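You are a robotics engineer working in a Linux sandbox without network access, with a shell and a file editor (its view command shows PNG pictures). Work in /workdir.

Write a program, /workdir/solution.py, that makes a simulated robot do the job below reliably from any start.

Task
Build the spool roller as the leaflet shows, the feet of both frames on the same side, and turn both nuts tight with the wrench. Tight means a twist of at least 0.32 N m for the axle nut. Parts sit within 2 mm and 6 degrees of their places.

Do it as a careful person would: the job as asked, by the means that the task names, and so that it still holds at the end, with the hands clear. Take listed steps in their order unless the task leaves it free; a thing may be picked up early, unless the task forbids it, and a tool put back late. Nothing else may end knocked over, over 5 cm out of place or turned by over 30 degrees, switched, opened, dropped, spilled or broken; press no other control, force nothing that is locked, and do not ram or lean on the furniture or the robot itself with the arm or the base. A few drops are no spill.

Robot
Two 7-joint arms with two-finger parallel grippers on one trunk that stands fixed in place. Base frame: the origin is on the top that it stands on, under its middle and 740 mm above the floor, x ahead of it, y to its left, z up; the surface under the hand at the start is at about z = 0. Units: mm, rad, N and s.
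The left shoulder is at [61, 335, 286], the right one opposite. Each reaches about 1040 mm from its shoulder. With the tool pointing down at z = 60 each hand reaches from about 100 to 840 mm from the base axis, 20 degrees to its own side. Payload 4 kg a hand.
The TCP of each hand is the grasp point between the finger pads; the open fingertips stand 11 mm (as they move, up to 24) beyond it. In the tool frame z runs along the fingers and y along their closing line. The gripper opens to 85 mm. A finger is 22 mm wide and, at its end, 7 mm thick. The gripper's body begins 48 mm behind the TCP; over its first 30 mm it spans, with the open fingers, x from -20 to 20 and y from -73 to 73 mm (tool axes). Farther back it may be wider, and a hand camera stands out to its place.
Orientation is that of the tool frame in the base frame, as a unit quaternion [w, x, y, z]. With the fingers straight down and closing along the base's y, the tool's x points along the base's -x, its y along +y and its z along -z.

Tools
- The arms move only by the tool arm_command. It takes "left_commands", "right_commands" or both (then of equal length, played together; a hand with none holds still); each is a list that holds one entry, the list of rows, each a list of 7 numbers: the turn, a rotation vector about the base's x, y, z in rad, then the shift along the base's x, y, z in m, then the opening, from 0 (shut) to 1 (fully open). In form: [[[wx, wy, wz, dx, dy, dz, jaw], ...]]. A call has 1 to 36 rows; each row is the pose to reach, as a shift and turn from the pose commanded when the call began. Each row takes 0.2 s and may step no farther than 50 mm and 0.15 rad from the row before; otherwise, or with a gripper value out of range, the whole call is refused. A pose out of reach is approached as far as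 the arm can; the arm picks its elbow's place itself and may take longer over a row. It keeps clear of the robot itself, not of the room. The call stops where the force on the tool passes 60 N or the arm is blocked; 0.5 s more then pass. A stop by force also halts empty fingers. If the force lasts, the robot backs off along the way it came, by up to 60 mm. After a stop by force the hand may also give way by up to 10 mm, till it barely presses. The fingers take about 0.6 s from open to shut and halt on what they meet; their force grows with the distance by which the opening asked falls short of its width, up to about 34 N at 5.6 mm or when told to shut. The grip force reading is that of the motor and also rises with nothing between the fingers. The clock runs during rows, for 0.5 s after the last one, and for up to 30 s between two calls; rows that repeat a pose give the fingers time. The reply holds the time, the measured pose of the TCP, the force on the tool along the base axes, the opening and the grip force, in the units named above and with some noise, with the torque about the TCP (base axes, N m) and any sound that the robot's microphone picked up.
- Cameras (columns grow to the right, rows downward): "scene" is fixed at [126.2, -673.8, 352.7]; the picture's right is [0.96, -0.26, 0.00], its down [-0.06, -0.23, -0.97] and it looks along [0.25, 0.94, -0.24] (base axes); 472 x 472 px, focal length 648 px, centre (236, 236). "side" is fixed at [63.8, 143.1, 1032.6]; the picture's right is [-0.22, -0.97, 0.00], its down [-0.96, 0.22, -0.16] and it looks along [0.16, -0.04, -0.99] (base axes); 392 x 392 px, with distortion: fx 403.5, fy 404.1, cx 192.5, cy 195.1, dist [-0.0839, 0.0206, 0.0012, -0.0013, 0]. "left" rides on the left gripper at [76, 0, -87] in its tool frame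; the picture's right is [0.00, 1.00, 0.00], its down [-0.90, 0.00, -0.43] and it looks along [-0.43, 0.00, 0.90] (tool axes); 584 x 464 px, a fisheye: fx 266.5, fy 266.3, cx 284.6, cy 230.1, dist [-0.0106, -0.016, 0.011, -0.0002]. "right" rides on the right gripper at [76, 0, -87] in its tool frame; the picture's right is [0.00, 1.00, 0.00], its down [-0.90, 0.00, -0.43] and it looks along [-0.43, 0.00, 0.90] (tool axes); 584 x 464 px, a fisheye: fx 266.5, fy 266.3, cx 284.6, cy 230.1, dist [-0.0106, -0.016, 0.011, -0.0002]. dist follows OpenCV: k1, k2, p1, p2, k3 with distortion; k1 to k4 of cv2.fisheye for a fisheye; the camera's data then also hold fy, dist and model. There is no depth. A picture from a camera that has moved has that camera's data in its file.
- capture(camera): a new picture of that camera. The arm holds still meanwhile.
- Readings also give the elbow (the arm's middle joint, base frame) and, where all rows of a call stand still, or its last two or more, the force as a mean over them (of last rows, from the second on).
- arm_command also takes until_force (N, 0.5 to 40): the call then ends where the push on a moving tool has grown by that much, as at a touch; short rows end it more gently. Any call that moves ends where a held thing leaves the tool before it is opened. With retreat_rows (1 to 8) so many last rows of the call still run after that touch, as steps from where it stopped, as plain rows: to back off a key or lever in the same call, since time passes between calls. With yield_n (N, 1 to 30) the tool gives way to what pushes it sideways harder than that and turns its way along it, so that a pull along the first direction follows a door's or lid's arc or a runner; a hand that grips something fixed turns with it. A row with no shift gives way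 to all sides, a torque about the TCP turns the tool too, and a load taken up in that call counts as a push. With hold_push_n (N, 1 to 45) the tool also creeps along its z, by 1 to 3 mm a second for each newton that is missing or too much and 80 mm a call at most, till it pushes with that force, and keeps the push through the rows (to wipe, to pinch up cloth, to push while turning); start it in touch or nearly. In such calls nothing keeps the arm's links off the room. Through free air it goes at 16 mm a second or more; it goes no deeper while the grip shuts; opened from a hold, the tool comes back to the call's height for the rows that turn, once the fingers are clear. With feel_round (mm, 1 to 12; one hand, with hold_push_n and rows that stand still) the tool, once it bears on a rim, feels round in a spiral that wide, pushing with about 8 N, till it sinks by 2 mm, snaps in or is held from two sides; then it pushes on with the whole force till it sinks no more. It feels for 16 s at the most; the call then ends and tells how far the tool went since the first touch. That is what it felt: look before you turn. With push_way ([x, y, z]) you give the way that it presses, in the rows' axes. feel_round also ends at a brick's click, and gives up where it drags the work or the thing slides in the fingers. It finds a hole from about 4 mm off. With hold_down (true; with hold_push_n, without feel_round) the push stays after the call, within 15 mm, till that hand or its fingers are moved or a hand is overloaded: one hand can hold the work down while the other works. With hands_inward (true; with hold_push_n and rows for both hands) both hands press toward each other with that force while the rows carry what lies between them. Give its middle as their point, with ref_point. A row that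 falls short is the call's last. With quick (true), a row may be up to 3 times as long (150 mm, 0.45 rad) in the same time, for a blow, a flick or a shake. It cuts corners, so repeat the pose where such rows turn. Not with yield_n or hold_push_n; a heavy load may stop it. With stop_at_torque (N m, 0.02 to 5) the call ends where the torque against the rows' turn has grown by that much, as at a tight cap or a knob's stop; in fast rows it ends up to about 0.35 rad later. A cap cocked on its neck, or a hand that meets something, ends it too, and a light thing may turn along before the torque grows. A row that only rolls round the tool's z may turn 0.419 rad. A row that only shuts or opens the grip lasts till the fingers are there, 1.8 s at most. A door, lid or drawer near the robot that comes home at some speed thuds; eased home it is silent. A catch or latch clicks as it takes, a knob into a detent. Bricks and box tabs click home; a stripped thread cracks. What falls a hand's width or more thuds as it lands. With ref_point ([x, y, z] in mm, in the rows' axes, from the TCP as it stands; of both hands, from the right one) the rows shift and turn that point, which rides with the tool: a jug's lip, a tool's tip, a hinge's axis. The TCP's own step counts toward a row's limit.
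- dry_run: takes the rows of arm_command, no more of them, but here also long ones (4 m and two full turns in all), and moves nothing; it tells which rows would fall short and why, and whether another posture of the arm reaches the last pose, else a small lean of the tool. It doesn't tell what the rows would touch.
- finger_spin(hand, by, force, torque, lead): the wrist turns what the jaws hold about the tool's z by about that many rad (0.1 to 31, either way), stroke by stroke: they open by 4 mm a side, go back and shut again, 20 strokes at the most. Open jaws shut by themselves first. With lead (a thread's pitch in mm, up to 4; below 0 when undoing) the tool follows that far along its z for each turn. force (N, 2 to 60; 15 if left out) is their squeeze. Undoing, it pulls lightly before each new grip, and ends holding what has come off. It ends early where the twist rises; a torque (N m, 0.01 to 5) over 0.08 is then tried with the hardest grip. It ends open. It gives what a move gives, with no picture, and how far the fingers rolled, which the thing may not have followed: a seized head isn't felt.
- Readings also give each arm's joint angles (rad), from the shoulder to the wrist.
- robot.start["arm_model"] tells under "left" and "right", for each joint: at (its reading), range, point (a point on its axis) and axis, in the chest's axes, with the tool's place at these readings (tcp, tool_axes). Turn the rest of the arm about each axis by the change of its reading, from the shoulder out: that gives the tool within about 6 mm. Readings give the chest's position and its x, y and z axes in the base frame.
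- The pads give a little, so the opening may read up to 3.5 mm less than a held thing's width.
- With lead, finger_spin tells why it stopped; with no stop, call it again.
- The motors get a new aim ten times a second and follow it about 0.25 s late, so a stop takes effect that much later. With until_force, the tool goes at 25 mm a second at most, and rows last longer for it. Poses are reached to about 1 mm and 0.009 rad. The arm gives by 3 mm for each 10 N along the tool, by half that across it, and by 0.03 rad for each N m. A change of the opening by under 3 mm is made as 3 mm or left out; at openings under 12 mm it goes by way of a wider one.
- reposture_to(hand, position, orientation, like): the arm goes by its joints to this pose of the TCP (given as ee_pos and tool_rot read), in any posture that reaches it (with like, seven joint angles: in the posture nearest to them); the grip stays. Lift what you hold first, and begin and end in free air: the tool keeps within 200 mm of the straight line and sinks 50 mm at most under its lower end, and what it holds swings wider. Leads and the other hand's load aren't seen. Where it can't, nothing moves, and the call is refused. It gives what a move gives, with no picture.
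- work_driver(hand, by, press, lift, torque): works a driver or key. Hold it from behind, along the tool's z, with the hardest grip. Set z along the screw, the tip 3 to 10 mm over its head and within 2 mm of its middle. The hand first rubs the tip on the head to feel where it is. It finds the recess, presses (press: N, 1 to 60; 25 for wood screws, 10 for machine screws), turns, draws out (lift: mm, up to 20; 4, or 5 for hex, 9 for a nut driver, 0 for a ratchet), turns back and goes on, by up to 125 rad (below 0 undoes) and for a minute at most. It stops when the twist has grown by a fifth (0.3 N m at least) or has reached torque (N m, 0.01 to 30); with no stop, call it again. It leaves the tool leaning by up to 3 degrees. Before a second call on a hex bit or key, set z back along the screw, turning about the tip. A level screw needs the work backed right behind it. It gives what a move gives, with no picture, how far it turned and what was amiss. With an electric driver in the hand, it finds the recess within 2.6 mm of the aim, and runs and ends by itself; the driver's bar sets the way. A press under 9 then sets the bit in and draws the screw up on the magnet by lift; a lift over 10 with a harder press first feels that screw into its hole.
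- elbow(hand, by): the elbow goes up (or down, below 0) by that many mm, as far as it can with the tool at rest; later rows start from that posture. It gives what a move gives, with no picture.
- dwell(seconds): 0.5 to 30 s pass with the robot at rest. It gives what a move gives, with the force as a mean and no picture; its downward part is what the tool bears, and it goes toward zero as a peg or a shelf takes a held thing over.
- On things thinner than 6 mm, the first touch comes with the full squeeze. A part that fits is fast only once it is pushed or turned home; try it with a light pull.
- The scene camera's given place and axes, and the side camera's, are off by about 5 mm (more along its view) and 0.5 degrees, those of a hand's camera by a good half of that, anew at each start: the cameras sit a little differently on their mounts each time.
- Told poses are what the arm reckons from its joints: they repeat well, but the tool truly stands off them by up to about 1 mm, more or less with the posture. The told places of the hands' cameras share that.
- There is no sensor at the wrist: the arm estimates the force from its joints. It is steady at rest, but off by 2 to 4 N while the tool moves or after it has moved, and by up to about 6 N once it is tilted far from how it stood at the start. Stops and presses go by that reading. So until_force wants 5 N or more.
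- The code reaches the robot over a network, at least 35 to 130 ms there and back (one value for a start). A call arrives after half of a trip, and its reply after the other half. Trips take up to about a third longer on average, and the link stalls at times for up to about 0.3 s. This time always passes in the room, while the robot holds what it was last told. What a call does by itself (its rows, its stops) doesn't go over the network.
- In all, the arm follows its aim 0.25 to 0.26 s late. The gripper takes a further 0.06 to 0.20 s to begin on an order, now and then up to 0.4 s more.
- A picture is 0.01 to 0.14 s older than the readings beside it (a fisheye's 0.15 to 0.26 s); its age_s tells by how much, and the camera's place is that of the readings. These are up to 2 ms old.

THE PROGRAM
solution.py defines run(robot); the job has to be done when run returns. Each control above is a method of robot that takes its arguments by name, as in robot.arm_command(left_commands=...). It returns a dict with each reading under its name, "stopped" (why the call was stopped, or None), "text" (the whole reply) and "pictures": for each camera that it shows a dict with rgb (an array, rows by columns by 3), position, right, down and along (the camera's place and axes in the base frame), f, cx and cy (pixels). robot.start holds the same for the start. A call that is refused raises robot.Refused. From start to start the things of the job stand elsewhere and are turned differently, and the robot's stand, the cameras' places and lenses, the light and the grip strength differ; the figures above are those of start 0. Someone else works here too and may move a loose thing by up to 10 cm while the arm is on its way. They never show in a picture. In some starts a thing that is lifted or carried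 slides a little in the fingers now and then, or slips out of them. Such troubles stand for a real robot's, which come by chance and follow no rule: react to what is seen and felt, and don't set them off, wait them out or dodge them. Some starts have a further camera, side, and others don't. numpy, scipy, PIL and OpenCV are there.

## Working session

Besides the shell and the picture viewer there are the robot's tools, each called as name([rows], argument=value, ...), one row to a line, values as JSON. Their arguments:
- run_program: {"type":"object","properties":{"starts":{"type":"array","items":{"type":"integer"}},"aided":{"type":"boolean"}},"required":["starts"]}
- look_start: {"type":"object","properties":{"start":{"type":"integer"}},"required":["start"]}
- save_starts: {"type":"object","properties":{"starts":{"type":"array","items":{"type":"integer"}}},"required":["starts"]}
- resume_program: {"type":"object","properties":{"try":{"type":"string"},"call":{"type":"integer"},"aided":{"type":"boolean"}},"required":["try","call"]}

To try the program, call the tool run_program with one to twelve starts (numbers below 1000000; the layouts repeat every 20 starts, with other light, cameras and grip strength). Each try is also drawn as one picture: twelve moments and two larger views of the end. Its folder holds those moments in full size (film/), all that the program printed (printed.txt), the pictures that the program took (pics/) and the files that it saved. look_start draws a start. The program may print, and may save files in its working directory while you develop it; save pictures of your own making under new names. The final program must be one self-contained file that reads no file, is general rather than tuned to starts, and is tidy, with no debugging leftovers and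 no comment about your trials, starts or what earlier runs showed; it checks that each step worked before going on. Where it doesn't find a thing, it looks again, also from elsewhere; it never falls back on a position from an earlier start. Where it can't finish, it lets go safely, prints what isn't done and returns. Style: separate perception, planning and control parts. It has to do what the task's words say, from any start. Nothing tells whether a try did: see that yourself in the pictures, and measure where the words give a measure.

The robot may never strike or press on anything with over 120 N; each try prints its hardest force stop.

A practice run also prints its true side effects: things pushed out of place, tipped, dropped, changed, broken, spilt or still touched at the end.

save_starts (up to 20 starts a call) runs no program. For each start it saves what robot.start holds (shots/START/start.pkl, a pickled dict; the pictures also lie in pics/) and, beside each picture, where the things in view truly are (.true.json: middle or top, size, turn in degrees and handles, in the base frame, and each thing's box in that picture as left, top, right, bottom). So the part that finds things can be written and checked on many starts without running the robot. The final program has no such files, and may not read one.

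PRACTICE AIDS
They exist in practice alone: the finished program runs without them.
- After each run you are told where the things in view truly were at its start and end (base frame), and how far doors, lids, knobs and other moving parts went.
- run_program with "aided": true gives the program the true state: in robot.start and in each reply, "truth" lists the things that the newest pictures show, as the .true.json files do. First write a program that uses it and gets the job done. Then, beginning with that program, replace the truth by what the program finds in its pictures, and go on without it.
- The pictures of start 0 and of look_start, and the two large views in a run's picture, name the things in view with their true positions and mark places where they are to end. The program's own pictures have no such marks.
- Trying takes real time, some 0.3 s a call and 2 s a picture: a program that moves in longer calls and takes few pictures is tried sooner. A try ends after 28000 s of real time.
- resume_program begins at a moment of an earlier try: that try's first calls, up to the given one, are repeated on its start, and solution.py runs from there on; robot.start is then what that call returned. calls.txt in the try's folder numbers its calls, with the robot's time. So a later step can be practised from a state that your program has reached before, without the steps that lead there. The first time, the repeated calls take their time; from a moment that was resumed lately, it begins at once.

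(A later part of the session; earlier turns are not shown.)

```bash
cd /workdir && cat src/e_job.py
```

```text
# ======================================================================================
# The job
# ======================================================================================

TRIES = 7
SEATED = 2.5            # a part counts as on its seat when it is seen no higher than this
PUSH_OPENINGS = {SPACER: 10.0, BEARING: 11.0, ROLLER: 23.0, SIDE_FRAME: 0.0}
PUSH_FORCE = 40.0
PUSH_TILT = 34 * DEG    # leaning so, the fingertips reach down an axle that is longer than they are
FINGER_TWIST = 0.1
SPANNER_TWIST = 0.6
OVERVIEWS = [(400, -170, 340), (400, -20, 340), (400, 130, 340)]
STATIONS = [(x, -25, 312) for x in (-250, -90, 80, 220)]        # places for the camera, in the board's axes
FAR_STATIONS = [(-380, -60, 330), (-200, -170, 330), (60, -170, 330), (330, -110, 330), (330, 90, 330),
                (60, 110, 330), (-200, 110, 330)]
PROBES = np.vstack([np.zeros((1, 3)), circle(1.3, 6)[[0, 3, 1, 4, 2, 5]], circle(2.6, 10)])


class Job:
    def __init__(self, robot):
        self.scene = Scene()
        self.arms = [Arm(robot, side) for side in ("right", "left")]
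        self.planner = Planner(self.scene, self.arms)
        self.grasp = None       # by which the working arm holds its part
        self.tight = []

    # ---------------------------------------------------------------- getting about

    def travel(self, goal, opening=None):
        arm = self.arm
        route = self.planner.route(arm, goal, arm.width if opening is None else opening)
        if opening is not None:
            if arm.place[2] < TRAVEL_FLOOR + 15:        # the fingers keep their opening till they are clear
                top = max(k for k, pose in enumerate(route) if k == 0 or apart(pose.place, arm.place) < 0.5)
                arm.move(route[:top + 1])
                route = route[top:]
            arm.opening = opening
        arm.move(route)

    def rest(self, arm):
        goal = arm.limb.rest()
        if self.scene.frame:
            arm.move(self.planner.route(arm, goal, arm.width))
        else:
            lifted = arm.pose.at(max(arm.place[2], OVERVIEWS[0][2]))
            arm.move(line(arm.pose, lifted) + arm.limb.swing(lifted, arm.roll, goal))
        arm.resting = True

    def use(self, arm):
        for other in self.arms:
            if other is not arm and not other.resting:
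                self.rest(other)
        self.arm, arm.resting = arm, False
        if self.scene.frame and not arm.calibrated:
            self.calibrate([])

    def look_from(self, eye, arms, yaw=None):
        arm, pose = self.planner.lookout(arms, eye, yaw)
        self.use(arm)
        self.travel(pose, FULLY_OPEN)
        return arm.look()

    def station(self, place):
        return at_height(self.scene.board.to_world(place), place[2])

    # ---------------------------------------------------------------- finding things

    def survey(self):
        """Finds the board, the leaflet and the parts."""
        arm, scene, views = self.arm, self.scene, []
        self.use(arm)
        arm.opening = FULLY_OPEN
        arm.go(arm.pose.at(max(arm.place[2], OVERVIEWS[0][2])))
        for roll, higher in ((320 * DEG, 0), (250 * DEG, 90), (160 * DEG, 90)):
            for place in sorted(np.array(OVERVIEWS) + higher * UP, key=lambda place: apart(place, arm.place)):
                arm.move(arm.limb.swing(arm.pose, arm.roll, Pose(place, heading(place - arm.limb.shoulder) + roll)))
                views.append(arm.look())
            if scene.find_frame(views):
                break
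        else:
            raise Trouble("the axle frame was not found")
        scene.leaflet = find_leaflet(views, scene.board)
        for kind in (ROLLER, SIDE_FRAME):
            scene.find_parts(kind, views)
        stations = self.calibrate(views)
        scene.leaflet = find_leaflet(views[-3:] + stations, scene.board) or scene.leaflet
        scene.loose = []
        for kind in (ROLLER, SIDE_FRAME, BEARING, SPANNER, NUT, SPACER):
            scene.find_parts(kind, stations)

    def calibrate(self, views):
        """Looks along the board and at the frame from all sides to learn how the camera sits; gives the former views."""
        arm, scene = self.arm, self.scene
        arm.calibrated = True
        eyes = [self.station(place) for place in STATIONS]
        eyes = eyes if apart(eyes[0], arm.place) < apart(eyes[-1], arm.place) else eyes[::-1]
        stations = [self.look_from(eye, [arm], scene.board.yaw + np.pi / 2) for eye in eyes]
        views = views + stations
        rolls = [(5.6, 165, 0), (4.2, 200, 40), (2.7, 165, 0), (1.3, 200, 30)]
        for roll, z, aside in rolls if arm.roll > np.pi else rolls[::-1]:
            yaw = heading(scene.frame.place - arm.limb.shoulder) + roll
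            self.travel(Pose(at_height(scene.frame.place + aside * way(yaw), z), yaw))
            views.append(arm.look())
        frame, board = calibrate(arm.mount, views, [scene.frame, scene.board], scene.bodies()[2:])
        scene.move_frame(frame)
        scene.board = board
        return stations

    def find_part(self, kind, near):
        """A loose part of this kind; where none is known, the hands look about for one."""
        scene = self.scene
        for ring in (STATIONS, FAR_STATIONS, STATIONS + FAR_STATIONS):
            eyes = [self.station(place) for place in ring]
            while eyes and not scene.parts(kind):
                eyes.sort(key=lambda eye: apart(eye, near))
                facing = scene.board.yaw + (np.pi / 2 if len(ring) <= len(FAR_STATIONS) else -np.pi / 2)
                view = self.look_from(eyes.pop(0), self.arms, facing)
                scene.follow_rollers(view)
                scene.find_parts(kind, [view])
            scene.emptied = [] if ring is FAR_STATIONS and not scene.parts(kind) else scene.emptied
        if not scene.parts(kind):
            raise Trouble(f"no {kind.name} was found")
        return min(scene.parts(kind), key=lambda part: apart(part.place, near))

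    def find_frame_again(self):
        for higher in (0, 80):
            if self.scene.find_frame([self.look_from(self.station((x, -25, 330 + higher)), [self.arm]) for x in (-70, 70)]):
                return
        raise Trouble("the axle frame is not to be seen")

    def inspect(self, seat):
        """How far above its seat a part sits on the axle, or None if there is none."""
        scene, arm = self.scene, self.arm
        for aside in (None, 70 * DEG, 70 * DEG):
            place = seat.carried_by(scene.frame).place
            if aside is None and apart(arm.place, place) < 15 and apart(arm.pose.to_world(CAMERA_PLACE), place) > 60:
                view = arm.look()
            else:
                yaw = arm.pose.yaw + (aside or 0)
                view = self.look_from(at_height(place - 95 * way(yaw), 252), [arm], yaw)
            height = scene.height_over(seat, view) if scene.refit_frame(view) else None
            if height is not None:
                return height
        return None

    # ---------------------------------------------------------------- taking and laying down

    def take(self, kind, near, seat=None):
        """Takes the part of a kind that is nearest to a place, after a fresh look at it from above."""
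        scene, planner = self.scene, self.planner
        for _ in range(6):
            part = self.find_part(kind, near)
            near, grasp = part.place, planner.grasp(part, seat and seat.carried_by(scene.frame))
            self.use(grasp.arm)
            self.travel(planner.over(grasp), opening_for(grasp.width))
            view = self.arm.look()
            scene.follow_rollers(view)
            part = scene.look_again(part, view)
            if part is None:
                planner.shunned.append(grasp.pose)
                continue
            near, grasp = part.place, planner.grasp(part, seat and seat.carried_by(scene.frame))
            pose = self.arm.pose
            if grasp.arm is self.arm and apart(grasp.pose.place, pose.place) < 12 \
                    and np.hypot(wrap(grasp.pose.yaw - pose.yaw), grasp.pose.tilt - pose.tilt) < 20 * DEG:
                return self.pick(part, grasp)
        raise Trouble(f"the {kind.name} could not be taken")

    def fetch(self, kind, seat):
        """Takes a part so that it can go on its seat; one that lies badly is first put in a better place."""
        for _ in range(5):
            self.take(kind, self.arm.place, seat)
            if self.grasp.direct:
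                return
            self.lay_down()
        raise Trouble(f"the {kind.name} could not be stood up")

    def make_room(self, place):
        """Moves a roller away that crowds this place."""
        if any(1 < apart(roller.place, place) < 130 for roller in self.scene.parts(ROLLER)):
            self.take(ROLLER, place)
            self.lay_down()

    def pick(self, part, grasp):
        arm = self.arm
        arm.opening = opening_for(grasp.width)
        arm.settle(grasp.pose.at(arm.place[2]))
        arm.touch(grasp.pose, 10, 3)
        if arm.place[2] < grasp.pose.place[2] + 3:
            arm.settle(grasp.pose.at(max(arm.place[2], grasp.pose.place[2])))
            pose = arm.pose
            arm.grip(0)
            if -3.5 < arm.width - grasp.width < (5 if part.kind is ROLLER else 2.5):
                arm.held = part.within(pose)
                arm.held.place[1] = grasp.held.place[1]
                self.grasp = replace(grasp, held=arm.held)
                self.scene.take(part)
                arm.rise(16, 8)
                return
            arm.release()
        self.planner.shunned.append(grasp.pose)
        self.scene.loose.remove(part)
        raise Trouble(f"the fingers missed the {part.kind.name}")

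    def lay_down(self):
        pose, part = self.planner.laying_down(self.grasp)
        self.put(pose, part)

    def put(self, pose, part):
        """Lowers the held part till it touches, near this pose, and lets it go."""
        arm = self.arm
        self.travel(pose.at(pose.place[2] + LOOK_FLOOR - BOARD_TOP))
        arm.settle(pose.at(arm.place[2]))
        arm.touch(pose.shifted(-2 * UP), 6)
        if arm.place[2] > pose.place[2] + 8:
            self.planner.shunned.append(pose)
            raise Trouble(f"something is in the way of the {part.kind.name}")
        arm.release()
        self.scene.loose.append(part)
        arm.rise(45, 12)

    # ---------------------------------------------------------------- mounting

    def hover(self, seat):
        """Holds the part over the axles, looks at both, and gives the pose that has it on its seat."""
        arm, scene = self.arm, self.scene
        for _ in range(2):
            goal = self.planner.seating(self.grasp, seat.carried_by(scene.frame))
            self.travel(self.sunk(goal, AXLE_TIP - TRAVEL_FLOOR))
            view = arm.look()
            if scene.refit_frame(view, [arm.held.carried_by(view.hand[0])]):
                arm.held = scene.in_hand(arm.held, view)
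                target = seat.carried_by(scene.frame)
                turn_by = wrap(target.yaw - arm.held.carried_by(goal).yaw) if seat.kind is SIDE_FRAME else 0
                return Pose.putting(arm.held.place, target.place, goal.yaw + turn_by, goal.tilt)
            self.find_frame_again()
        raise Trouble("the axle frame is not where it was")

    def depth(self, pose):
        """How far below the axles' tips the held part reaches at this pose."""
        return AXLE_TIP - pose.to_world(self.arm.held.place)[2] + self.arm.held.kind.height / 2

    def sunk(self, pose, depth):
        return pose.shifted((self.depth(pose) - depth) * UP)

    def find_axle(self, goal, enough):
        """Lowers the held part over an axle's tip, trying round about if it lands on that; gives the goal as it proved."""
        arm = self.arm
        for probe in PROBES:
            trial = goal.shifted(turn_z(goal.yaw) @ probe)
            arm.settle(self.sunk(trial, -3))
            arm.touch(self.sunk(trial, enough + 3.5), 6, 12)
            if self.depth(arm.pose) > enough:
                return trial
            arm.rise(3)
        raise Trouble(f"the {arm.held.kind.name} does not go on the axle")

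    def thread_on(self, seat):
        arm, kind = self.arm, seat.kind
        goal = self.hover(seat)
        if kind is BEARING:         # it grips the axle, so the fingers only start it
            arm.settle(self.sunk(goal, -3))
            arm.go(self.sunk(goal, 11), 2.5)
            arm.held = None
            arm.nudge(4 * UP)
        elif kind is NUT:
            self.run_down(self.find_axle(goal, 1.0))
        else:
            goal = self.find_axle(goal, 3.0)
            arm.touch(goal.at(max(goal.place[2] - 2, LOWEST_OVER_AXLE)), 10)
        arm.release()
        self.clear_axle()

    def clear_axle(self):
        arm = self.arm
        arm.rise(max(TRAVEL_FLOOR - arm.pose.lowest(hand_points(0, round(arm.width))[0]), 0), 25)

    def run_down(self, goal):
        """Spins the held nut down its thread, stroke by stroke, till it is snug."""
        arm, turned, start = self.arm, 0.0, self.arm.place[2]
        axle, arm.held = goal.to_world(arm.held.place), None
        while turned < 60:
            stroke = arm.roll - 25 * DEG
            arm.nudge(-(0.3 + THREAD_PITCH * stroke / (2 * np.pi)) * UP)
            turned += arm.spin(stroke, stop_at_torque=FINGER_TWIST)
            if arm.stopped:
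                if turned < 20:
                    raise Trouble("the nut binds on its thread")
                return
            arm.release()
            back = (335 * DEG - arm.roll) // (60 * DEG) * 60 * DEG      # the pads meet flats again
            arm.spin(-back)
            z = max(start - THREAD_PITCH * turned / (2 * np.pi), goal.place[2] + 1.5)
            arm.settle(Pose(at_height(axle, z), arm.pose.yaw))
            arm.grip(0)
            if abs(arm.width - NUT.width) > 2.5:
                raise Trouble("the nut is not on its thread")
        raise Trouble("the nut turns without end")

    def push(self, goal, force):
        """Pushes down as far as a hard stop near this pose; tells how far above the pose it ended."""
        arm = self.arm
        arm.touch(goal.shifted(-(0.27 * force + 3) * UP), force, 0.27 * force + 3)
        if arm.place[2] > goal.place[2] + SEATED:       # a tight fit: go on from a load that is already there
            arm.nudge(-3.5 * UP)
            arm.touch(goal.shifted(-(0.27 * force + 3) * UP), force - 3, 0.27 * force + 3)
        return arm.place[2] - goal.place[2]

    def push_home(self, seat, height):
        """Pushes a part that sits so high over its seat down onto it, with the fingertips astride the axle."""
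        part = seat.carried_by(self.scene.frame)
        opening, top = PUSH_OPENINGS[seat.kind], part.place + part.kind.height / 2 * UP
        force = PUSH_FORCE if seat.kind is BEARING else 15
        upright_to = max(top[2], LOWEST_OVER_AXLE - finger_reach(opening))
        if top[2] + height > upright_to + 14 or top[2] == upright_to:
            arm, goal = self.planner.pushing(at_height(top, upright_to), opening, 0)
            self.use(arm)
            tip = goal.shifted((AXLE_TIP - upright_to) * UP)
            self.travel(tip.shifted(14 * UP), 0)
            arm.settle(tip.shifted(max(top[2] + height - AXLE_TIP + 4, 4) * UP))
            if top[2] + height > AXLE_TIP - 3:      # shut fingers bring it level with the tip
                self.push(tip, force)
                arm.rise(4)
            arm.grip(opening)
            arm.settle(tip.shifted(2.5 * UP))
            if top[2] == upright_to:
                self.push(goal, force)
            else:
                arm.touch(goal, force, 0)
            height = arm.place[2] - goal.place[2] + upright_to - top[2]
            self.leave_push()
        if top[2] < upright_to and top[2] + height < upright_to + 14:
            arm, goal = self.planner.pushing(top, opening, PUSH_TILT)
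            self.use(arm)
            self.travel(goal.shifted((TRAVEL_FLOOR - top[2]) * UP), opening + 12)
            arm.settle(goal.at(arm.place[2]))
            arm.go(goal.shifted((height + 14) * UP), 12)
            arm.grip(opening)
            arm.settle(goal.shifted((height + 8) * UP))
            self.push(goal, force)
            self.leave_push()

    def leave_push(self):
        arm = self.arm
        arm.play([(np.zeros(3), z * UP) for z in (7, 14)])
        arm.grip(arm.opening + 12)
        self.clear_axle()

    def mount(self, seat):
        """Gets one part onto its seat, whatever comes between."""
        height = None
        for _ in range(TRIES):
            try:
                if height is None:
                    self.fetch(seat.kind, seat)
                    self.thread_on(seat)
                else:
                    self.push_home(seat, height)
            except Trouble as trouble:
                self.recover(trouble)
            height = self.inspect(seat)
            if height is not None and (height < SEATED or seat.kind is NUT):
                self.scene.mounted.append(seat)
                return
        raise Trouble(f"a {seat.kind.name} could not be mounted")

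    def recover(self, trouble):
        """Frees the hand after a step that did not work."""
        print(f"Trying again: {trouble}.")
        for _ in range(3):
            try:
                self.free_hand()
                if isinstance(trouble, NoRoom) and trouble.place is not None:
                    self.make_room(trouble.place)
                return
            except Trouble as further:
                print(f"Trying again: {further}.")
        raise trouble

    def free_hand(self):
        if self.arm.held:
            self.lay_down()
        else:
            self.arm.release()
            self.clear_axle()

    # ---------------------------------------------------------------- tightening

    def tighten(self, x):
        """Sets the spanner's ring on a nut and turns that tight."""
        arm = self.arm
        goal = self.hover(self.scene.seat(SPANNER, 121.5, x))
        pivot = goal.to_world(arm.held.place)
        for angle in np.arange(0, 64, 5) * DEG:
            trial = goal.turned(-angle, pivot)
            arm.settle(trial.shifted((12.5 if angle == 0 else 7.5) * UP))
            arm.touch(trial.shifted(-1 * UP), 6, 14)
            if arm.place[2] < goal.place[2] + 2.5:
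                break
            arm.rise(2)
        else:
            raise Trouble("the spanner does not go on the nut")
        self.turn_tight(pivot)
        self.clear_axle()
        self.tight.append(x)

    def turn_tight(self, pivot):
        arm = self.arm
        free = arm.twist_about(pivot)
        for _ in range(40):
            arm.play([(-0.04 * UP, np.zeros(3))] * 2, ref_point=list(pivot - arm.place))
            if arm.twist_about(pivot) - free > SPANNER_TWIST:
                break
        else:
            raise Trouble("the nut did not get tight")
        arm.play([(0.06 * UP, np.zeros(3))], ref_point=list(pivot - arm.place))

    def use_spanner(self):
        scene = self.scene
        for _ in range(TRIES):
            try:
                if not self.arm.held:
                    self.fetch(SPANNER, scene.seat(SPANNER, 121.5, AXLE_X[0]))
                for x in AXLE_X:
                    if x not in self.tight:
                        self.tighten(x)
                rests = scene.holder(SPANNER, SPANNER.holders[0])
                yaw = rests.yaw - self.arm.held.carried_by(replace(self.grasp.pose, yaw=0)).yaw
                self.put(Pose.putting(self.arm.held.place, rests.place, yaw, self.grasp.pose.tilt), rests)
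                return
            except Trouble as trouble:
                self.recover(trouble)
        raise Trouble("the nuts could not be tightened")

    # ---------------------------------------------------------------- all of it

    def build(self):
        self.survey()
        for kind, z, places in STEPS:
            for x in places:
                self.mount(self.scene.seat(kind, z, x))
        self.use_spanner()

    def withdraw(self):
        """Lets go of what the hand still holds and takes the arms out of the way."""
        for _ in range(3):
            try:
                if self.arm.held:
                    self.lay_down()
                for arm in self.arms:
                    if not arm.resting:
                        self.rest(arm)
                return
            except (Trouble, self.arm.robot.Refused) as trouble:
                print(f"While withdrawing: {trouble}.")


def run(robot):
    job = Job(robot)
    try:
        job.build()
        print("The spool roller is built and both nuts are tight.")
    except (Trouble, robot.Refused) as trouble:
        print(f"Not done: {trouble}.")
    job.withdraw()
```

```bash
cd /workdir && cat src/b_perception.py
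```

```text
# ======================================================================================
# Perception
# ======================================================================================

COLOURS = {
    "teal": lambda r, g, b: g - r - 0.7 * np.maximum(b - g, 0),
    "blue": lambda r, g, b: b - np.maximum(g, r),
    "orange": lambda r, g, b: r - 0.7 * g - 0.3 * b,
    "yellow": lambda r, g, b: np.minimum(r, g) - b - abs(r - g),
    "red": lambda r, g, b: r - g - 0.6 * np.maximum(g - b, 0),
    "not blue": lambda r, g, b: np.maximum(g, r) - b,
    "wood": lambda r, g, b: 300 * (r - b) / (r + b + 30),
    "steel": lambda r, g, b: 300 * (b - r) / (r + b + 30),
    "light": lambda r, g, b: (r + g) / 2,
    "shade": lambda r, g, b: -45 * np.log(r + g + b + 30),
}
LEAST_LEVEL = {"yellow": 0.0, "red": 30.0}      # what a feature has to reach just inside an edge
CLEAR_EDGE = 10.0       # fall of a colour feature per pixel that counts as a full edge
FIELD_OF_VIEW = 60 * DEG


class Mount:
    """How a camera sits on its hand: place and axes (as rows) in the tool frame."""

    def __init__(self, picture, tcp, tool):
        self.told_axes = np.array([picture[k] for k in ("right", "down", "along")]) @ tool
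        self.axes = self.told_axes
        self.place = (np.array(picture["position"]) - tcp) @ tool


class View:
    """A picture of a hand's fisheye camera, with the pose and opening of that hand."""

    def __init__(self, picture, tcp, width, mount):
        told = np.array([picture[k] for k in ("right", "down", "along")])
        self.tool = Rotation.from_matrix(told.T @ mount.told_axes).as_matrix()
        self.tcp, self.mount = np.array(tcp, float), mount
        self.rgb = np.asarray(picture["rgb"])
        self.focal = np.array([picture["f"], picture["fy"]])
        self.centre = np.array([picture["cx"], picture["cy"]])
        self.bend = np.r_[np.array(picture["dist"], float)[::-1], 1.0]
        fingers = Kind("fingers", "", [], [box(*ranges) for ranges in finger_boxes(width)])
        self.hand = [Body(fingers, self.tcp, self.tool)]
        self.features = {}

    @property
    def eye(self):
        return self.tcp + self.tool @ self.mount.place

    @property
    def axes(self):
        return self.mount.axes @ self.tool.T

    def project(self, points):
        local = (points - self.eye) @ self.axes.T
        aside = np.maximum(np.hypot(local[..., 0], local[..., 1]), 1e-9)
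        angle = np.arctan2(aside, local[..., 2])
        scale = angle * np.polyval(self.bend, np.minimum(angle, 1.5) ** 2) / aside
        return self.centre + self.focal * local[..., :2] * scale[..., None]

    def rays(self, pixels):
        flat = (pixels - self.centre) / self.focal
        angle = bent = np.linalg.norm(flat, axis=-1, keepdims=True)
        for _ in range(4):
            angle = bent / np.polyval(self.bend, angle ** 2)
        return np.concatenate([unit(flat) * np.sin(angle), np.cos(angle)], axis=-1) @ self.axes

    def on_level(self, pixels, z):
        rays = self.rays(pixels)
        return self.eye + rays * (z - self.eye[2]) / np.minimum(rays[..., 2:], -0.05)

    def shows(self, points, others=()):
        """Which points are in the picture and not hidden by the hand or by the other bodies."""
        pixels, rays = self.project(points), unit(points - self.eye)
        size = np.array(self.rgb.shape[1::-1])
        free = (rays @ self.axes[2] > np.cos(FIELD_OF_VIEW)) & np.all((pixels > 4) & (pixels < size - 5), axis=1)
        distance = np.linalg.norm(points - self.eye, axis=1)
        for body in [*self.hand, *others]:
            corners = body.corners()
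            middle = corners.mean(axis=0)
            near = free & (np.linalg.norm(np.cross(rays, middle - self.eye), axis=1)
                           < np.linalg.norm(corners - middle, axis=1).max())
            if near.any():
                free[near] = body.entry(self.eye, rays[near]) > distance[near] - 1.5
        return free

    def feature(self, colour):
        if colour not in self.features:
            smooth = cv2.GaussianBlur(self.rgb.astype(np.float32), (0, 0), 0.7)
            self.features[colour] = COLOURS[colour](*np.moveaxis(smooth, 2, 0))
        return self.features[colour]

    def sample(self, colour, pixels):
        return ndimage.map_coordinates(self.feature(colour), [pixels[..., 1], pixels[..., 0]], order=1, mode="nearest")


@dataclass
class Edges:
    """Silhouette points of a body, each with the edge that was found for it in a view."""
    view: View
    points: np.ndarray
    normals: np.ndarray
    found: np.ndarray
    strength: np.ndarray
    weight: np.ndarray

    def misses(self, body):
        return np.sum((self.view.project(body.to_world(self.points)) - self.found) * self.normals, axis=1)


def find_edges(body, view, others, reach):
    """Looks across the body's visible silhouette for the fall of its colour, up to reach pixels off."""
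    eye = body.to_local(view.eye)
    pixel = np.linalg.norm(eye) / view.focal[0]
    step = pixel * (8 if body.kind is BOARD else 2)
    contours = [(*prism.contour(eye, step), False) for prism in body.kind.seen]
    for rim in body.kind.holes:
        if unit(eye)[2] > 0.7:
            points, tangents, outward, side = rim.contour(eye, step)
            contours.append((points, tangents, -outward, side, True))
    points, tangents, outward, side = (np.concatenate([c[k] for c in contours]) for k in range(4))
    outside, inside = (body.to_world(points + off * pixel * outward) for off in (1.5, -1.5))
    keep = np.concatenate([np.full(len(c[0]), c[4]) for c in contours])
    keep |= np.isinf(body.entry(view.eye, unit(outside - view.eye), body.kind.seen))
    if body.kind.covers:
        for probe in (outside, body.to_world(points)):
            keep &= body.entry(view.eye, unit(probe - view.eye), body.kind.covers) > np.linalg.norm(probe - view.eye, axis=1)
    keep &= view.shows(np.vstack([outside, inside]), others).reshape(2, -1).all(axis=0)
    points = points[keep]
    pixels = view.project(body.to_world(points))
    along = unit(view.project(body.to_world(points + 0.1 * tangents[keep])) - pixels)
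    normals = np.c_[along[:, 1], -along[:, 0]]
    normals *= np.sign(np.sum(normals * (view.project(outside[keep]) - pixels), axis=1))[:, None]

    steps = np.arange(-reach - 1, reach + 1.1, 0.5)
    profile = view.sample(body.kind.colour, pixels[:, None] + steps[:, None] * normals[:, None])
    fall, steps = profile[:, :-2] - profile[:, 2:], steps[1:-1]
    best = 1 + np.argmax((fall * np.exp(-0.5 * (steps / reach) ** 2))[:, 1:-1], axis=1)
    before, peak, after = (fall[np.arange(len(fall)), best + k] for k in (-1, 0, 1))
    shift = steps[best] + np.clip(0.25 * (after - before) / np.maximum(2 * peak - before - after, 1e-3), -0.5, 0.5)
    level = profile[np.arange(len(fall)), best - 1]
    strength = np.clip(peak / CLEAR_EDGE, 0, 1) * (level > LEAST_LEVEL.get(body.kind.colour, -np.inf))
    blurred = (side[keep] > 0.5 * pixel) & (side[keep] < 4 * pixel)     # two edges that run into one
    return Edges(view, points, normals, pixels + shift[:, None] * normals, strength,
                 strength ** 2 * np.where(blurred, 0.15, 1))


def moved(body, change):
    return replace(body, place=body.place + change[:3], axes=turn(change[3:6]) @ body.axes)


def settle(misses_at, start, weights, reach):
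    """Robust least squares for unknowns that are scaled to a plausible size of one about zero."""
    x = start.copy()
    for _ in range(3):
        misses = misses_at(x)
        slopes = np.array([(misses_at(x + step) - misses) / 1e-3 for step in np.eye(len(x)) * 1e-3]).T
        trust = weights / (1 + (3 * misses / reach) ** 2)
        x -= np.linalg.solve(slopes.T @ (trust[:, None] * slopes) + np.eye(len(x)), slopes.T @ (trust * misses) + x)
    return x


def fit(body, views, slack, others=(), reaches=(6, 3, 2), riders=()):
    """Moves a body till its silhouettes lie on the edges in the views, and scores the match from 0 to 1.

    slack tells how far it may plausibly shift along and turn about x, y and z. Riders move with it."""
    def group(trial):
        carrier = moved(body, trial * slack)
        return [carrier] + [rider.carried_by(carrier) for rider in riders]

    def misses_at(trial):
        there = group(trial)
        return np.concatenate([e.misses(there[k]) for k, e in edges])

    x, slack = np.zeros(6), np.array(slack, float)
    for reach in reaches:
        members = group(x)
        edges = [(k, find_edges(member, view, [*others, *members[:k], *members[k + 1:]], reach))
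                 for k, member in enumerate(members) for view in views]
        edges = [(k, e) for k, e in edges if len(e.points) >= 8]
        if not edges:
            return replace(body, score=0.0)
        x = settle(misses_at, x, np.concatenate([e.weight for _, e in edges]), reach)
    strength = np.concatenate([e.strength for _, e in edges])
    return replace(group(x)[0], score=np.mean(strength * np.exp(-0.5 * misses_at(x) ** 2)))


def calibrate(mount, views, bodies, others):
    """Corrects a camera's mount so that views from all round agree on where these level bodies lie."""
    place, axes = mount.place, mount.axes

    def apply(x):
        mount.place, mount.axes = place + 2 * x[:3], axes @ turn(0.3 * DEG * x[3:6])
        return [moved(body, [5 * dx, 5 * dy, 0, 0, 0, 0.02 * spin])
                for body, (dx, dy, spin, _) in zip(bodies, x[6:].reshape(-1, 4))]

    x = np.zeros(6 + 4 * len(bodies))
    for reach in (9, 5, 3, 2, 2):
        edges = [(k, find_edges(body, view, others, reach)) for k, body in enumerate(apply(x)) for view in views]

        def misses_at(trial):
            there = apply(trial)
            return np.concatenate([e.misses(there[k]) + 0.3 * trial[9 + 4 * k] for k, e in edges])
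        x = settle(misses_at, x, np.concatenate([e.weight for _, e in edges]), reach)
    return apply(x)


def patches(view, colour, board):
    """The pixels of each patch in which a colour stands out from its surroundings."""
    feature = view.feature(colour)
    if colour in ("yellow", "red", "steel"):
        around = cv2.medianBlur(np.clip(feature + 128, 0, 255).astype(np.uint8), 61) - 128.0
        if colour == "yellow":      # against the table, the board's wood is yellowish too
            around = np.maximum(around, ndimage.maximum_filter(around, 61) - 10)
        mask = feature - around > (np.maximum(-0.35 * around, 10) if colour == "steel" else 24)
    else:
        mask = feature / (view.rgb.max(axis=2) + 30.0) > {"orange": 0.42, "blue": 0.13, "teal": 0.08}[colour]
    if colour == "steel":
        mask[rows, columns] = beyond_board(board, view.on_level(np.c_[columns, rows], BOARD_TOP)) < -2
    bridge = np.ones((9, 9) if colour == "teal" else (3, 3))       # an axle may cross its frame
    labels = cv2.connectedComponents(cv2.morphologyEx(mask.astype(np.uint8), cv2.MORPH_CLOSE, bridge))[1]
    groups = ndimage.value_indices(labels, ignore_value=0).values()
    return [np.c_[columns, rows].astype(float) for rows, columns in groups if len(rows) >= 10]


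def lying_guesses(kind, middle, yaw=0.0):
    return [Body(kind, middle, turn_z(yaw + k * 45 * DEG) @ turn_y(90 * DEG)) for k in range(4)]


def guesses(kind, view, pixels, board):
    """The poses in which a part of this kind, on the board or on the table, could make this patch."""
    size = np.ptp(kind.corners, axis=0)
    face = np.mean([(prism.low + prism.high) / 2 for prism in kind.seen])
    floors = (BOARD_TOP, 0.0) if board else (BOARD_TOP,)
    for floor, lying in itertools.product(floors, (False, True) if kind in (SPACER, ROLLER) else (False,)):
        z = floor + (kind.width if lying else kind.height) / 2
        points = view.on_level(pixels, z + face)
        middle = at_height(points.mean(axis=0), z)
        if board and (beyond_board(board, middle) > 5 if floor else not -5 < beyond_board(board, middle) < 220):
            continue
        long = np.linalg.eigh(np.cov(points[:, :2].T))[1][:, 1]
        along, yaw = (points - middle)[:, :2] @ long, heading(long)
        if not (0.7 if size[0] > 100 else 0.25) < np.ptp(along) / np.hypot(size[0], kind.height) < 1.6:
            continue
        if lying:
            yield from lying_guesses(kind, middle, yaw)
        elif kind is SPANNER:
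            for inset in (-8, 1, 10, 19):
                yield Body(kind, middle + way(yaw) * (along.min() + inset), turn_z(yaw))
                yield Body(kind, middle + way(yaw) * (along.max() - inset), turn_z(yaw + np.pi))
        elif kind in (AXLE_FRAME, SIDE_FRAME):
            yield from (Body(kind, middle + turn_z(a) @ [0, 8, 0], turn_z(a)) for a in (yaw, yaw + np.pi))
        else:
            yield from (Body(kind, middle, turn_z(a * DEG)) for a in ((0, 20, 40) if kind is NUT else (0,)))


def slack_of(body, shift=4.0, lift=0.0):
    """How a part may differ from a guess: a lying roller may also rest aslant on an edge."""
    if body.kind is ROLLER and not body.upright:
        return shift, shift, 5 * lift, 0.1 * lift, 0.1 * lift, 0.2
    spins = not body.upright or body.kind not in (SPACER, BEARING, ROLLER)
    return shift, shift, lift, 0, 0, 0.2 * spins


def best_of(bodies):
    return max(bodies, key=lambda body: body.score, default=None)


def spacer_attitude(spacer, views, board, others):
    """Refits a spacer as standing or as lying, by whether its dark bore shows from above."""
    view = max(views, key=lambda v: v.shows(spacer.place[None], others)[0] * unit(v.eye - spacer.place)[2])
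    floor = floor_under(board, spacer.place)
    standing = Body(SPACER, at_height(spacer.place, floor + SPACER.height / 2), np.eye(3))
    face = fit(standing, [view], slack_of(standing, 2), others, (4, 2))
    rim, bore = (view.sample("light", view.project(face.place + circle(r, 12) + 4 * UP)) for r in (5.4, 2))
    on_peg = any(apart(board.to_world([x, y, 0]), face.place) < 4 for x, y, *_ in SPACER.holders)
    if on_peg or np.median(rim) - bore.mean() > 20:
        return fit(face, views, slack_of(face, 2), others, (3, 2))
    lying = lying_guesses(SPACER, at_height(face.place, floor + SPACER.width / 2))
    return best_of(fit(body, views, slack_of(body, 2), others, (4, 3, 2)) for body in lying)


def overlap(body, other):
    """Whether a body's middle lies in another one, or so close to it that both cannot be there."""
    local = other.to_local(body.place)
    return any(np.max(p.normals @ local - p.offsets) < 3.5 for p in other.kind.solid if p is not PLANK)


def search(kind, views, board, others, least=0.55):
    """All parts of a kind that the views show apart from the other bodies, the best match first."""
    found = []
    for view in views:
        for pixels in patches(view, kind.colour, board):
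            ray = view.rays(pixels.mean(axis=0, keepdims=True))
            if any(np.isfinite(body.entry(view.eye, ray)[0]) for body in [*found, *view.hand, *others]
                   if body.kind in (kind, view.hand[0].kind)):
                continue
            trials = [fit(body, [view], slack_of(body), others, (6, 3)) for body in guesses(kind, view, pixels, board)]
            trials = sorted((t for t in trials if t.score > 0.4), key=lambda t: -t.score)[:6]
            best = best_of(fit(t, views, slack_of(t, 2, 0.3), others, (3, 2)) for t in trials)
            if best and best.score > least and not any(overlap(best, body) for body in others):
                found.append(spacer_attitude(best, views, board, others) if kind is SPACER else best)
    found.sort(key=lambda body: -body.score)
    return [body for k, body in enumerate(found)
            if all(apart(body.place, better.place) > 0.8 * max(kind.width, 13) for better in found[:k])]


def board_under(frame, views, others):
    """The board, whose nest in the middle holds the axle frame."""
    guess = Body(BOARD, at_height(frame.place, BOARD_TOP / 2), turn_z(frame.yaw))
    return fit(guess, views, (5, 5, 0, 0, 0, 0.02), others)


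@dataclass
class Slope:
    """A board that leans, as the leaflet does: its foot line and how it rises behind that."""
    foot: np.ndarray
    back: np.ndarray
    rise: float
    half_width: float

    def heights(self, points, top=290.0):
        depth = (points - self.foot) @ self.back
        inside = (abs((points - self.foot) @ np.cross(UP, self.back)) < self.half_width) & (depth < 1.3 * top / self.rise)
        return np.where(inside, np.clip(depth * self.rise, 0, top), 0)


def raised_points(views, board):
    """Marks that stand above the table beside the board, triangulated from pairs of views."""
    sift, points = cv2.SIFT_create(1500), [np.zeros((0, 3))]
    marks = [(view, *sift.detectAndCompute(cv2.cvtColor(view.rgb, cv2.COLOR_RGB2GRAY), None)) for view in views]
    for (a, keys_a, looks_a), (b, keys_b, looks_b) in itertools.combinations(marks, 2):
        pairs = [m for m, n in cv2.BFMatcher().knnMatch(looks_a, looks_b, k=2) if m.distance < 0.8 * n.distance]
        if np.linalg.norm(a.eye - b.eye) < 50 or not pairs:
            continue
        from_a = a.rays(np.array([keys_a[m.queryIdx].pt for m in pairs]))
        from_b = b.rays(np.array([keys_b[m.trainIdx].pt for m in pairs]))
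        across = np.cross(from_a, from_b)
        spread = np.maximum(np.linalg.norm(across, axis=1), 1e-6)
        distance = np.sum(np.cross(b.eye - a.eye, from_b) * across, axis=1) / spread ** 2
        good = (spread > 0.12) & (distance > 100) & (distance < 700) & (abs(across @ (b.eye - a.eye)) < 2 * spread)
        points.append(a.eye + from_a[good] * distance[good, None])
    points = np.vstack(points)
    return points[(points[:, 2] > 10) & (points[:, 2] < 300) & (beyond_board(board, points) > 15)]


def find_leaflet(views, board):
    """The leaflet's face, as the steep plane that holds most of the raised marks."""
    points, best = raised_points(views, board), np.zeros((0, 3))
    chance = np.random.default_rng(0)
    for _ in range(600 if len(points) > 10 else 0):
        a, b, c = points[chance.choice(len(points), 3, replace=False)]
        normal = unit(np.cross(b - a, c - a))
        on = abs((points - a) @ normal) < 3
        if 0.2 < abs(normal[2]) < 0.85 and on.sum() > len(best):
            best = points[on]
    if len(best) < 25:
        return None
    middle = np.median(best, axis=0)
    best = best[np.linalg.norm(best - middle, axis=1) < 350]
    middle = best.mean(axis=0)
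    normal = np.linalg.eigh(np.cov(best.T))[1][:, 0]
    normal *= np.sign(normal[2])
    back, rise = -unit(at_height(normal, 0)), np.hypot(*normal[:2]) / normal[2]
    side = np.cross(UP, back)
    left, right = np.percentile((best - middle) @ side, [1, 99])
    foot = at_height(middle, 0) - back * middle[2] / rise + side * (left + right) / 2
    return Slope(foot, back, rise, max(right - left, 420) / 2 + 45)


class Scene:
    """What is known of the table: board, axle frame, leaflet, the loose parts and those mounted."""

    def __init__(self):
        self.board = self.frame = self.leaflet = None
        self.loose = []
        self.mounted = []       # in the frame's own axes
        self.emptied = []       # holders whose part has been taken

    def bodies(self, without=None):
        fixed = [self.board, self.frame] + [part.carried_by(self.frame) for part in self.mounted] if self.frame else []
        return [body for body in fixed + self.loose if body is not without]

    def parts(self, kind):
        return [body for body in self.loose if body.kind is kind]

    def due(self, kind):
        """How many parts of a kind are still to be used."""
        total = sum(len(places) for step, _, places in STEPS if step is kind) or 1
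        return total - sum(part.kind is kind for part in self.mounted)

    def seat(self, kind, z, x):
        """A part as it would sit on the frame, in the frame's own axes."""
        return Body(kind, np.array([x, 0, z - BOARD_TOP - AXLE_FRAME.height / 2]), np.eye(3))

    def holder(self, kind, holder):
        x, y, z, yaw = holder
        return Body(kind, at_height(self.board.to_world([x, y, 0]), z), turn_z(self.board.yaw + yaw))

    def move_frame(self, frame):
        """Takes the frame to be there; the board and what lies on it go with it."""
        def along(body):
            return body.within(self.frame).carried_by(frame)
        for part in self.loose:
            if beyond_board(self.board, part.place) < 0:
                part.place, part.axes = along(part).place, along(part).axes
        self.board, self.frame = along(self.board), frame

    def find_frame(self, views):
        """Finds the axle frame and the board under it anywhere in the views; tells whether that worked."""
        frames = [fit(guess, views, (2, 2, 0, 0, 0, 0.02), (), (3, 2), self.mounted)
                  for guess in search(AXLE_FRAME, views, None, [], 0.4)]
        frame = best_of(frames)
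        board = board_under(frame, views, []) if frame and frame.score > 0.5 else None
        if board is None or board.score < 0.3:
            return False
        if self.frame:
            self.move_frame(frame)
        self.frame, self.board = frame, board
        return True

    def refit_frame(self, view, others=()):
        """Corrects the frame's place by a close view of it and of what it carries; tells whether it is still there."""
        frame = fit(self.frame, [view], (2, 2, 0, 0, 0, 0.015), [*self.loose, *others], riders=self.mounted)
        if frame.score > 0.45:
            self.move_frame(frame)
        return frame.score > 0.45

    def find_parts(self, kind, views):
        """Looks for missing parts of a kind, on their holders and elsewhere."""
        for holder in kind.holders:
            guess = self.holder(kind, holder)
            if holder not in self.emptied and all(apart(guess.place, part.place) > 8 for part in self.parts(kind)):
                part = fit(guess, views, slack_of(guess, 2), self.bodies(), (3, 2))
                self.loose += [part] if part.score > 0.45 and apart(part.place, guess.place) < 4 else []
        missing = self.due(kind) - len(self.parts(kind))
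        if missing > 0:
            self.loose += self.search(kind, views, self.bodies())[:missing]

    def search(self, kind, views, others):
        found = search(kind, views, self.board, others)
        return [part for part in found if self.leaflet is None or self.leaflet.heights(part.place) < 25]

    def look_again(self, part, view):
        """Refits a loose part to a fresh view, or finds where it has gone; None if the view does not show it."""
        others = self.bodies(without=part)
        seen = fit(part, [view], slack_of(part, 3), others)
        if part.kind is SPACER:
            seen = spacer_attitude(seen, [view], self.board, others)
        if seen.score < (0.35 if part.kind is SPANNER else 0.45):
            seen = min(self.search(part.kind, [view], others), key=lambda body: apart(body.place, part.place), default=None)
        self.loose = [body for body in self.loose if body is not part] + ([seen] if seen else [])
        return seen

    def follow_rollers(self, view):
        """Standing rollers are tall enough to be in the hand's way: notes one that is no longer where it was."""
        known = self.parts(ROLLER)
        for new in self.search(ROLLER, [view], self.bodies()) if known else ():
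            scores = [fit(old, [view], slack_of(old, 2), self.bodies(without=old)).score for old in known]
            gone = [old for old, score in zip(known, scores) if score < 0.4 and apart(old.place, new.place) < 130]
            if gone and new.score > 0.7:
                gone[0].place, gone[0].axes = new.place, new.axes

    def in_hand(self, held, view):
        """Where in the tool frame a held part is seen to be, if it has kept its height there."""
        hand = view.hand[0]
        part = held.carried_by(hand)
        spin = 0.02 * (held.kind in (SIDE_FRAME, SPANNER))
        seen = fit(part, [view], (2, 2, 0, 0, 0, spin), self.bodies())
        return seen.within(hand) if seen.score > 0.45 else held

    def height_over(self, seat, view):
        """How far above its seat a part sits on the axle; None if the view shows none there."""
        part, others = seat.carried_by(self.frame), self.bodies()
        if part.kind is NUT:
            part = replace(part, kind=replace(NUT, colour="not blue", seen=[disc(7, -3.25, 3.25)]))
        rises = np.arange(0, AXLE_TIP + part.kind.height / 2 - part.place[2], 5)
        best = best_of(fit(replace(part, place=part.place + rise * UP), [view], (0.15, 0.15, 3, 0, 0, 0), others, (3, 2))
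                       for rise in rises)
        return best.place[2] - part.place[2] if best.score > 0.45 else None

    def take(self, part):
        self.loose.remove(part)
        self.emptied += [h for h in part.kind.holders if apart(self.holder(part.kind, h).place, part.place) < 5]
```

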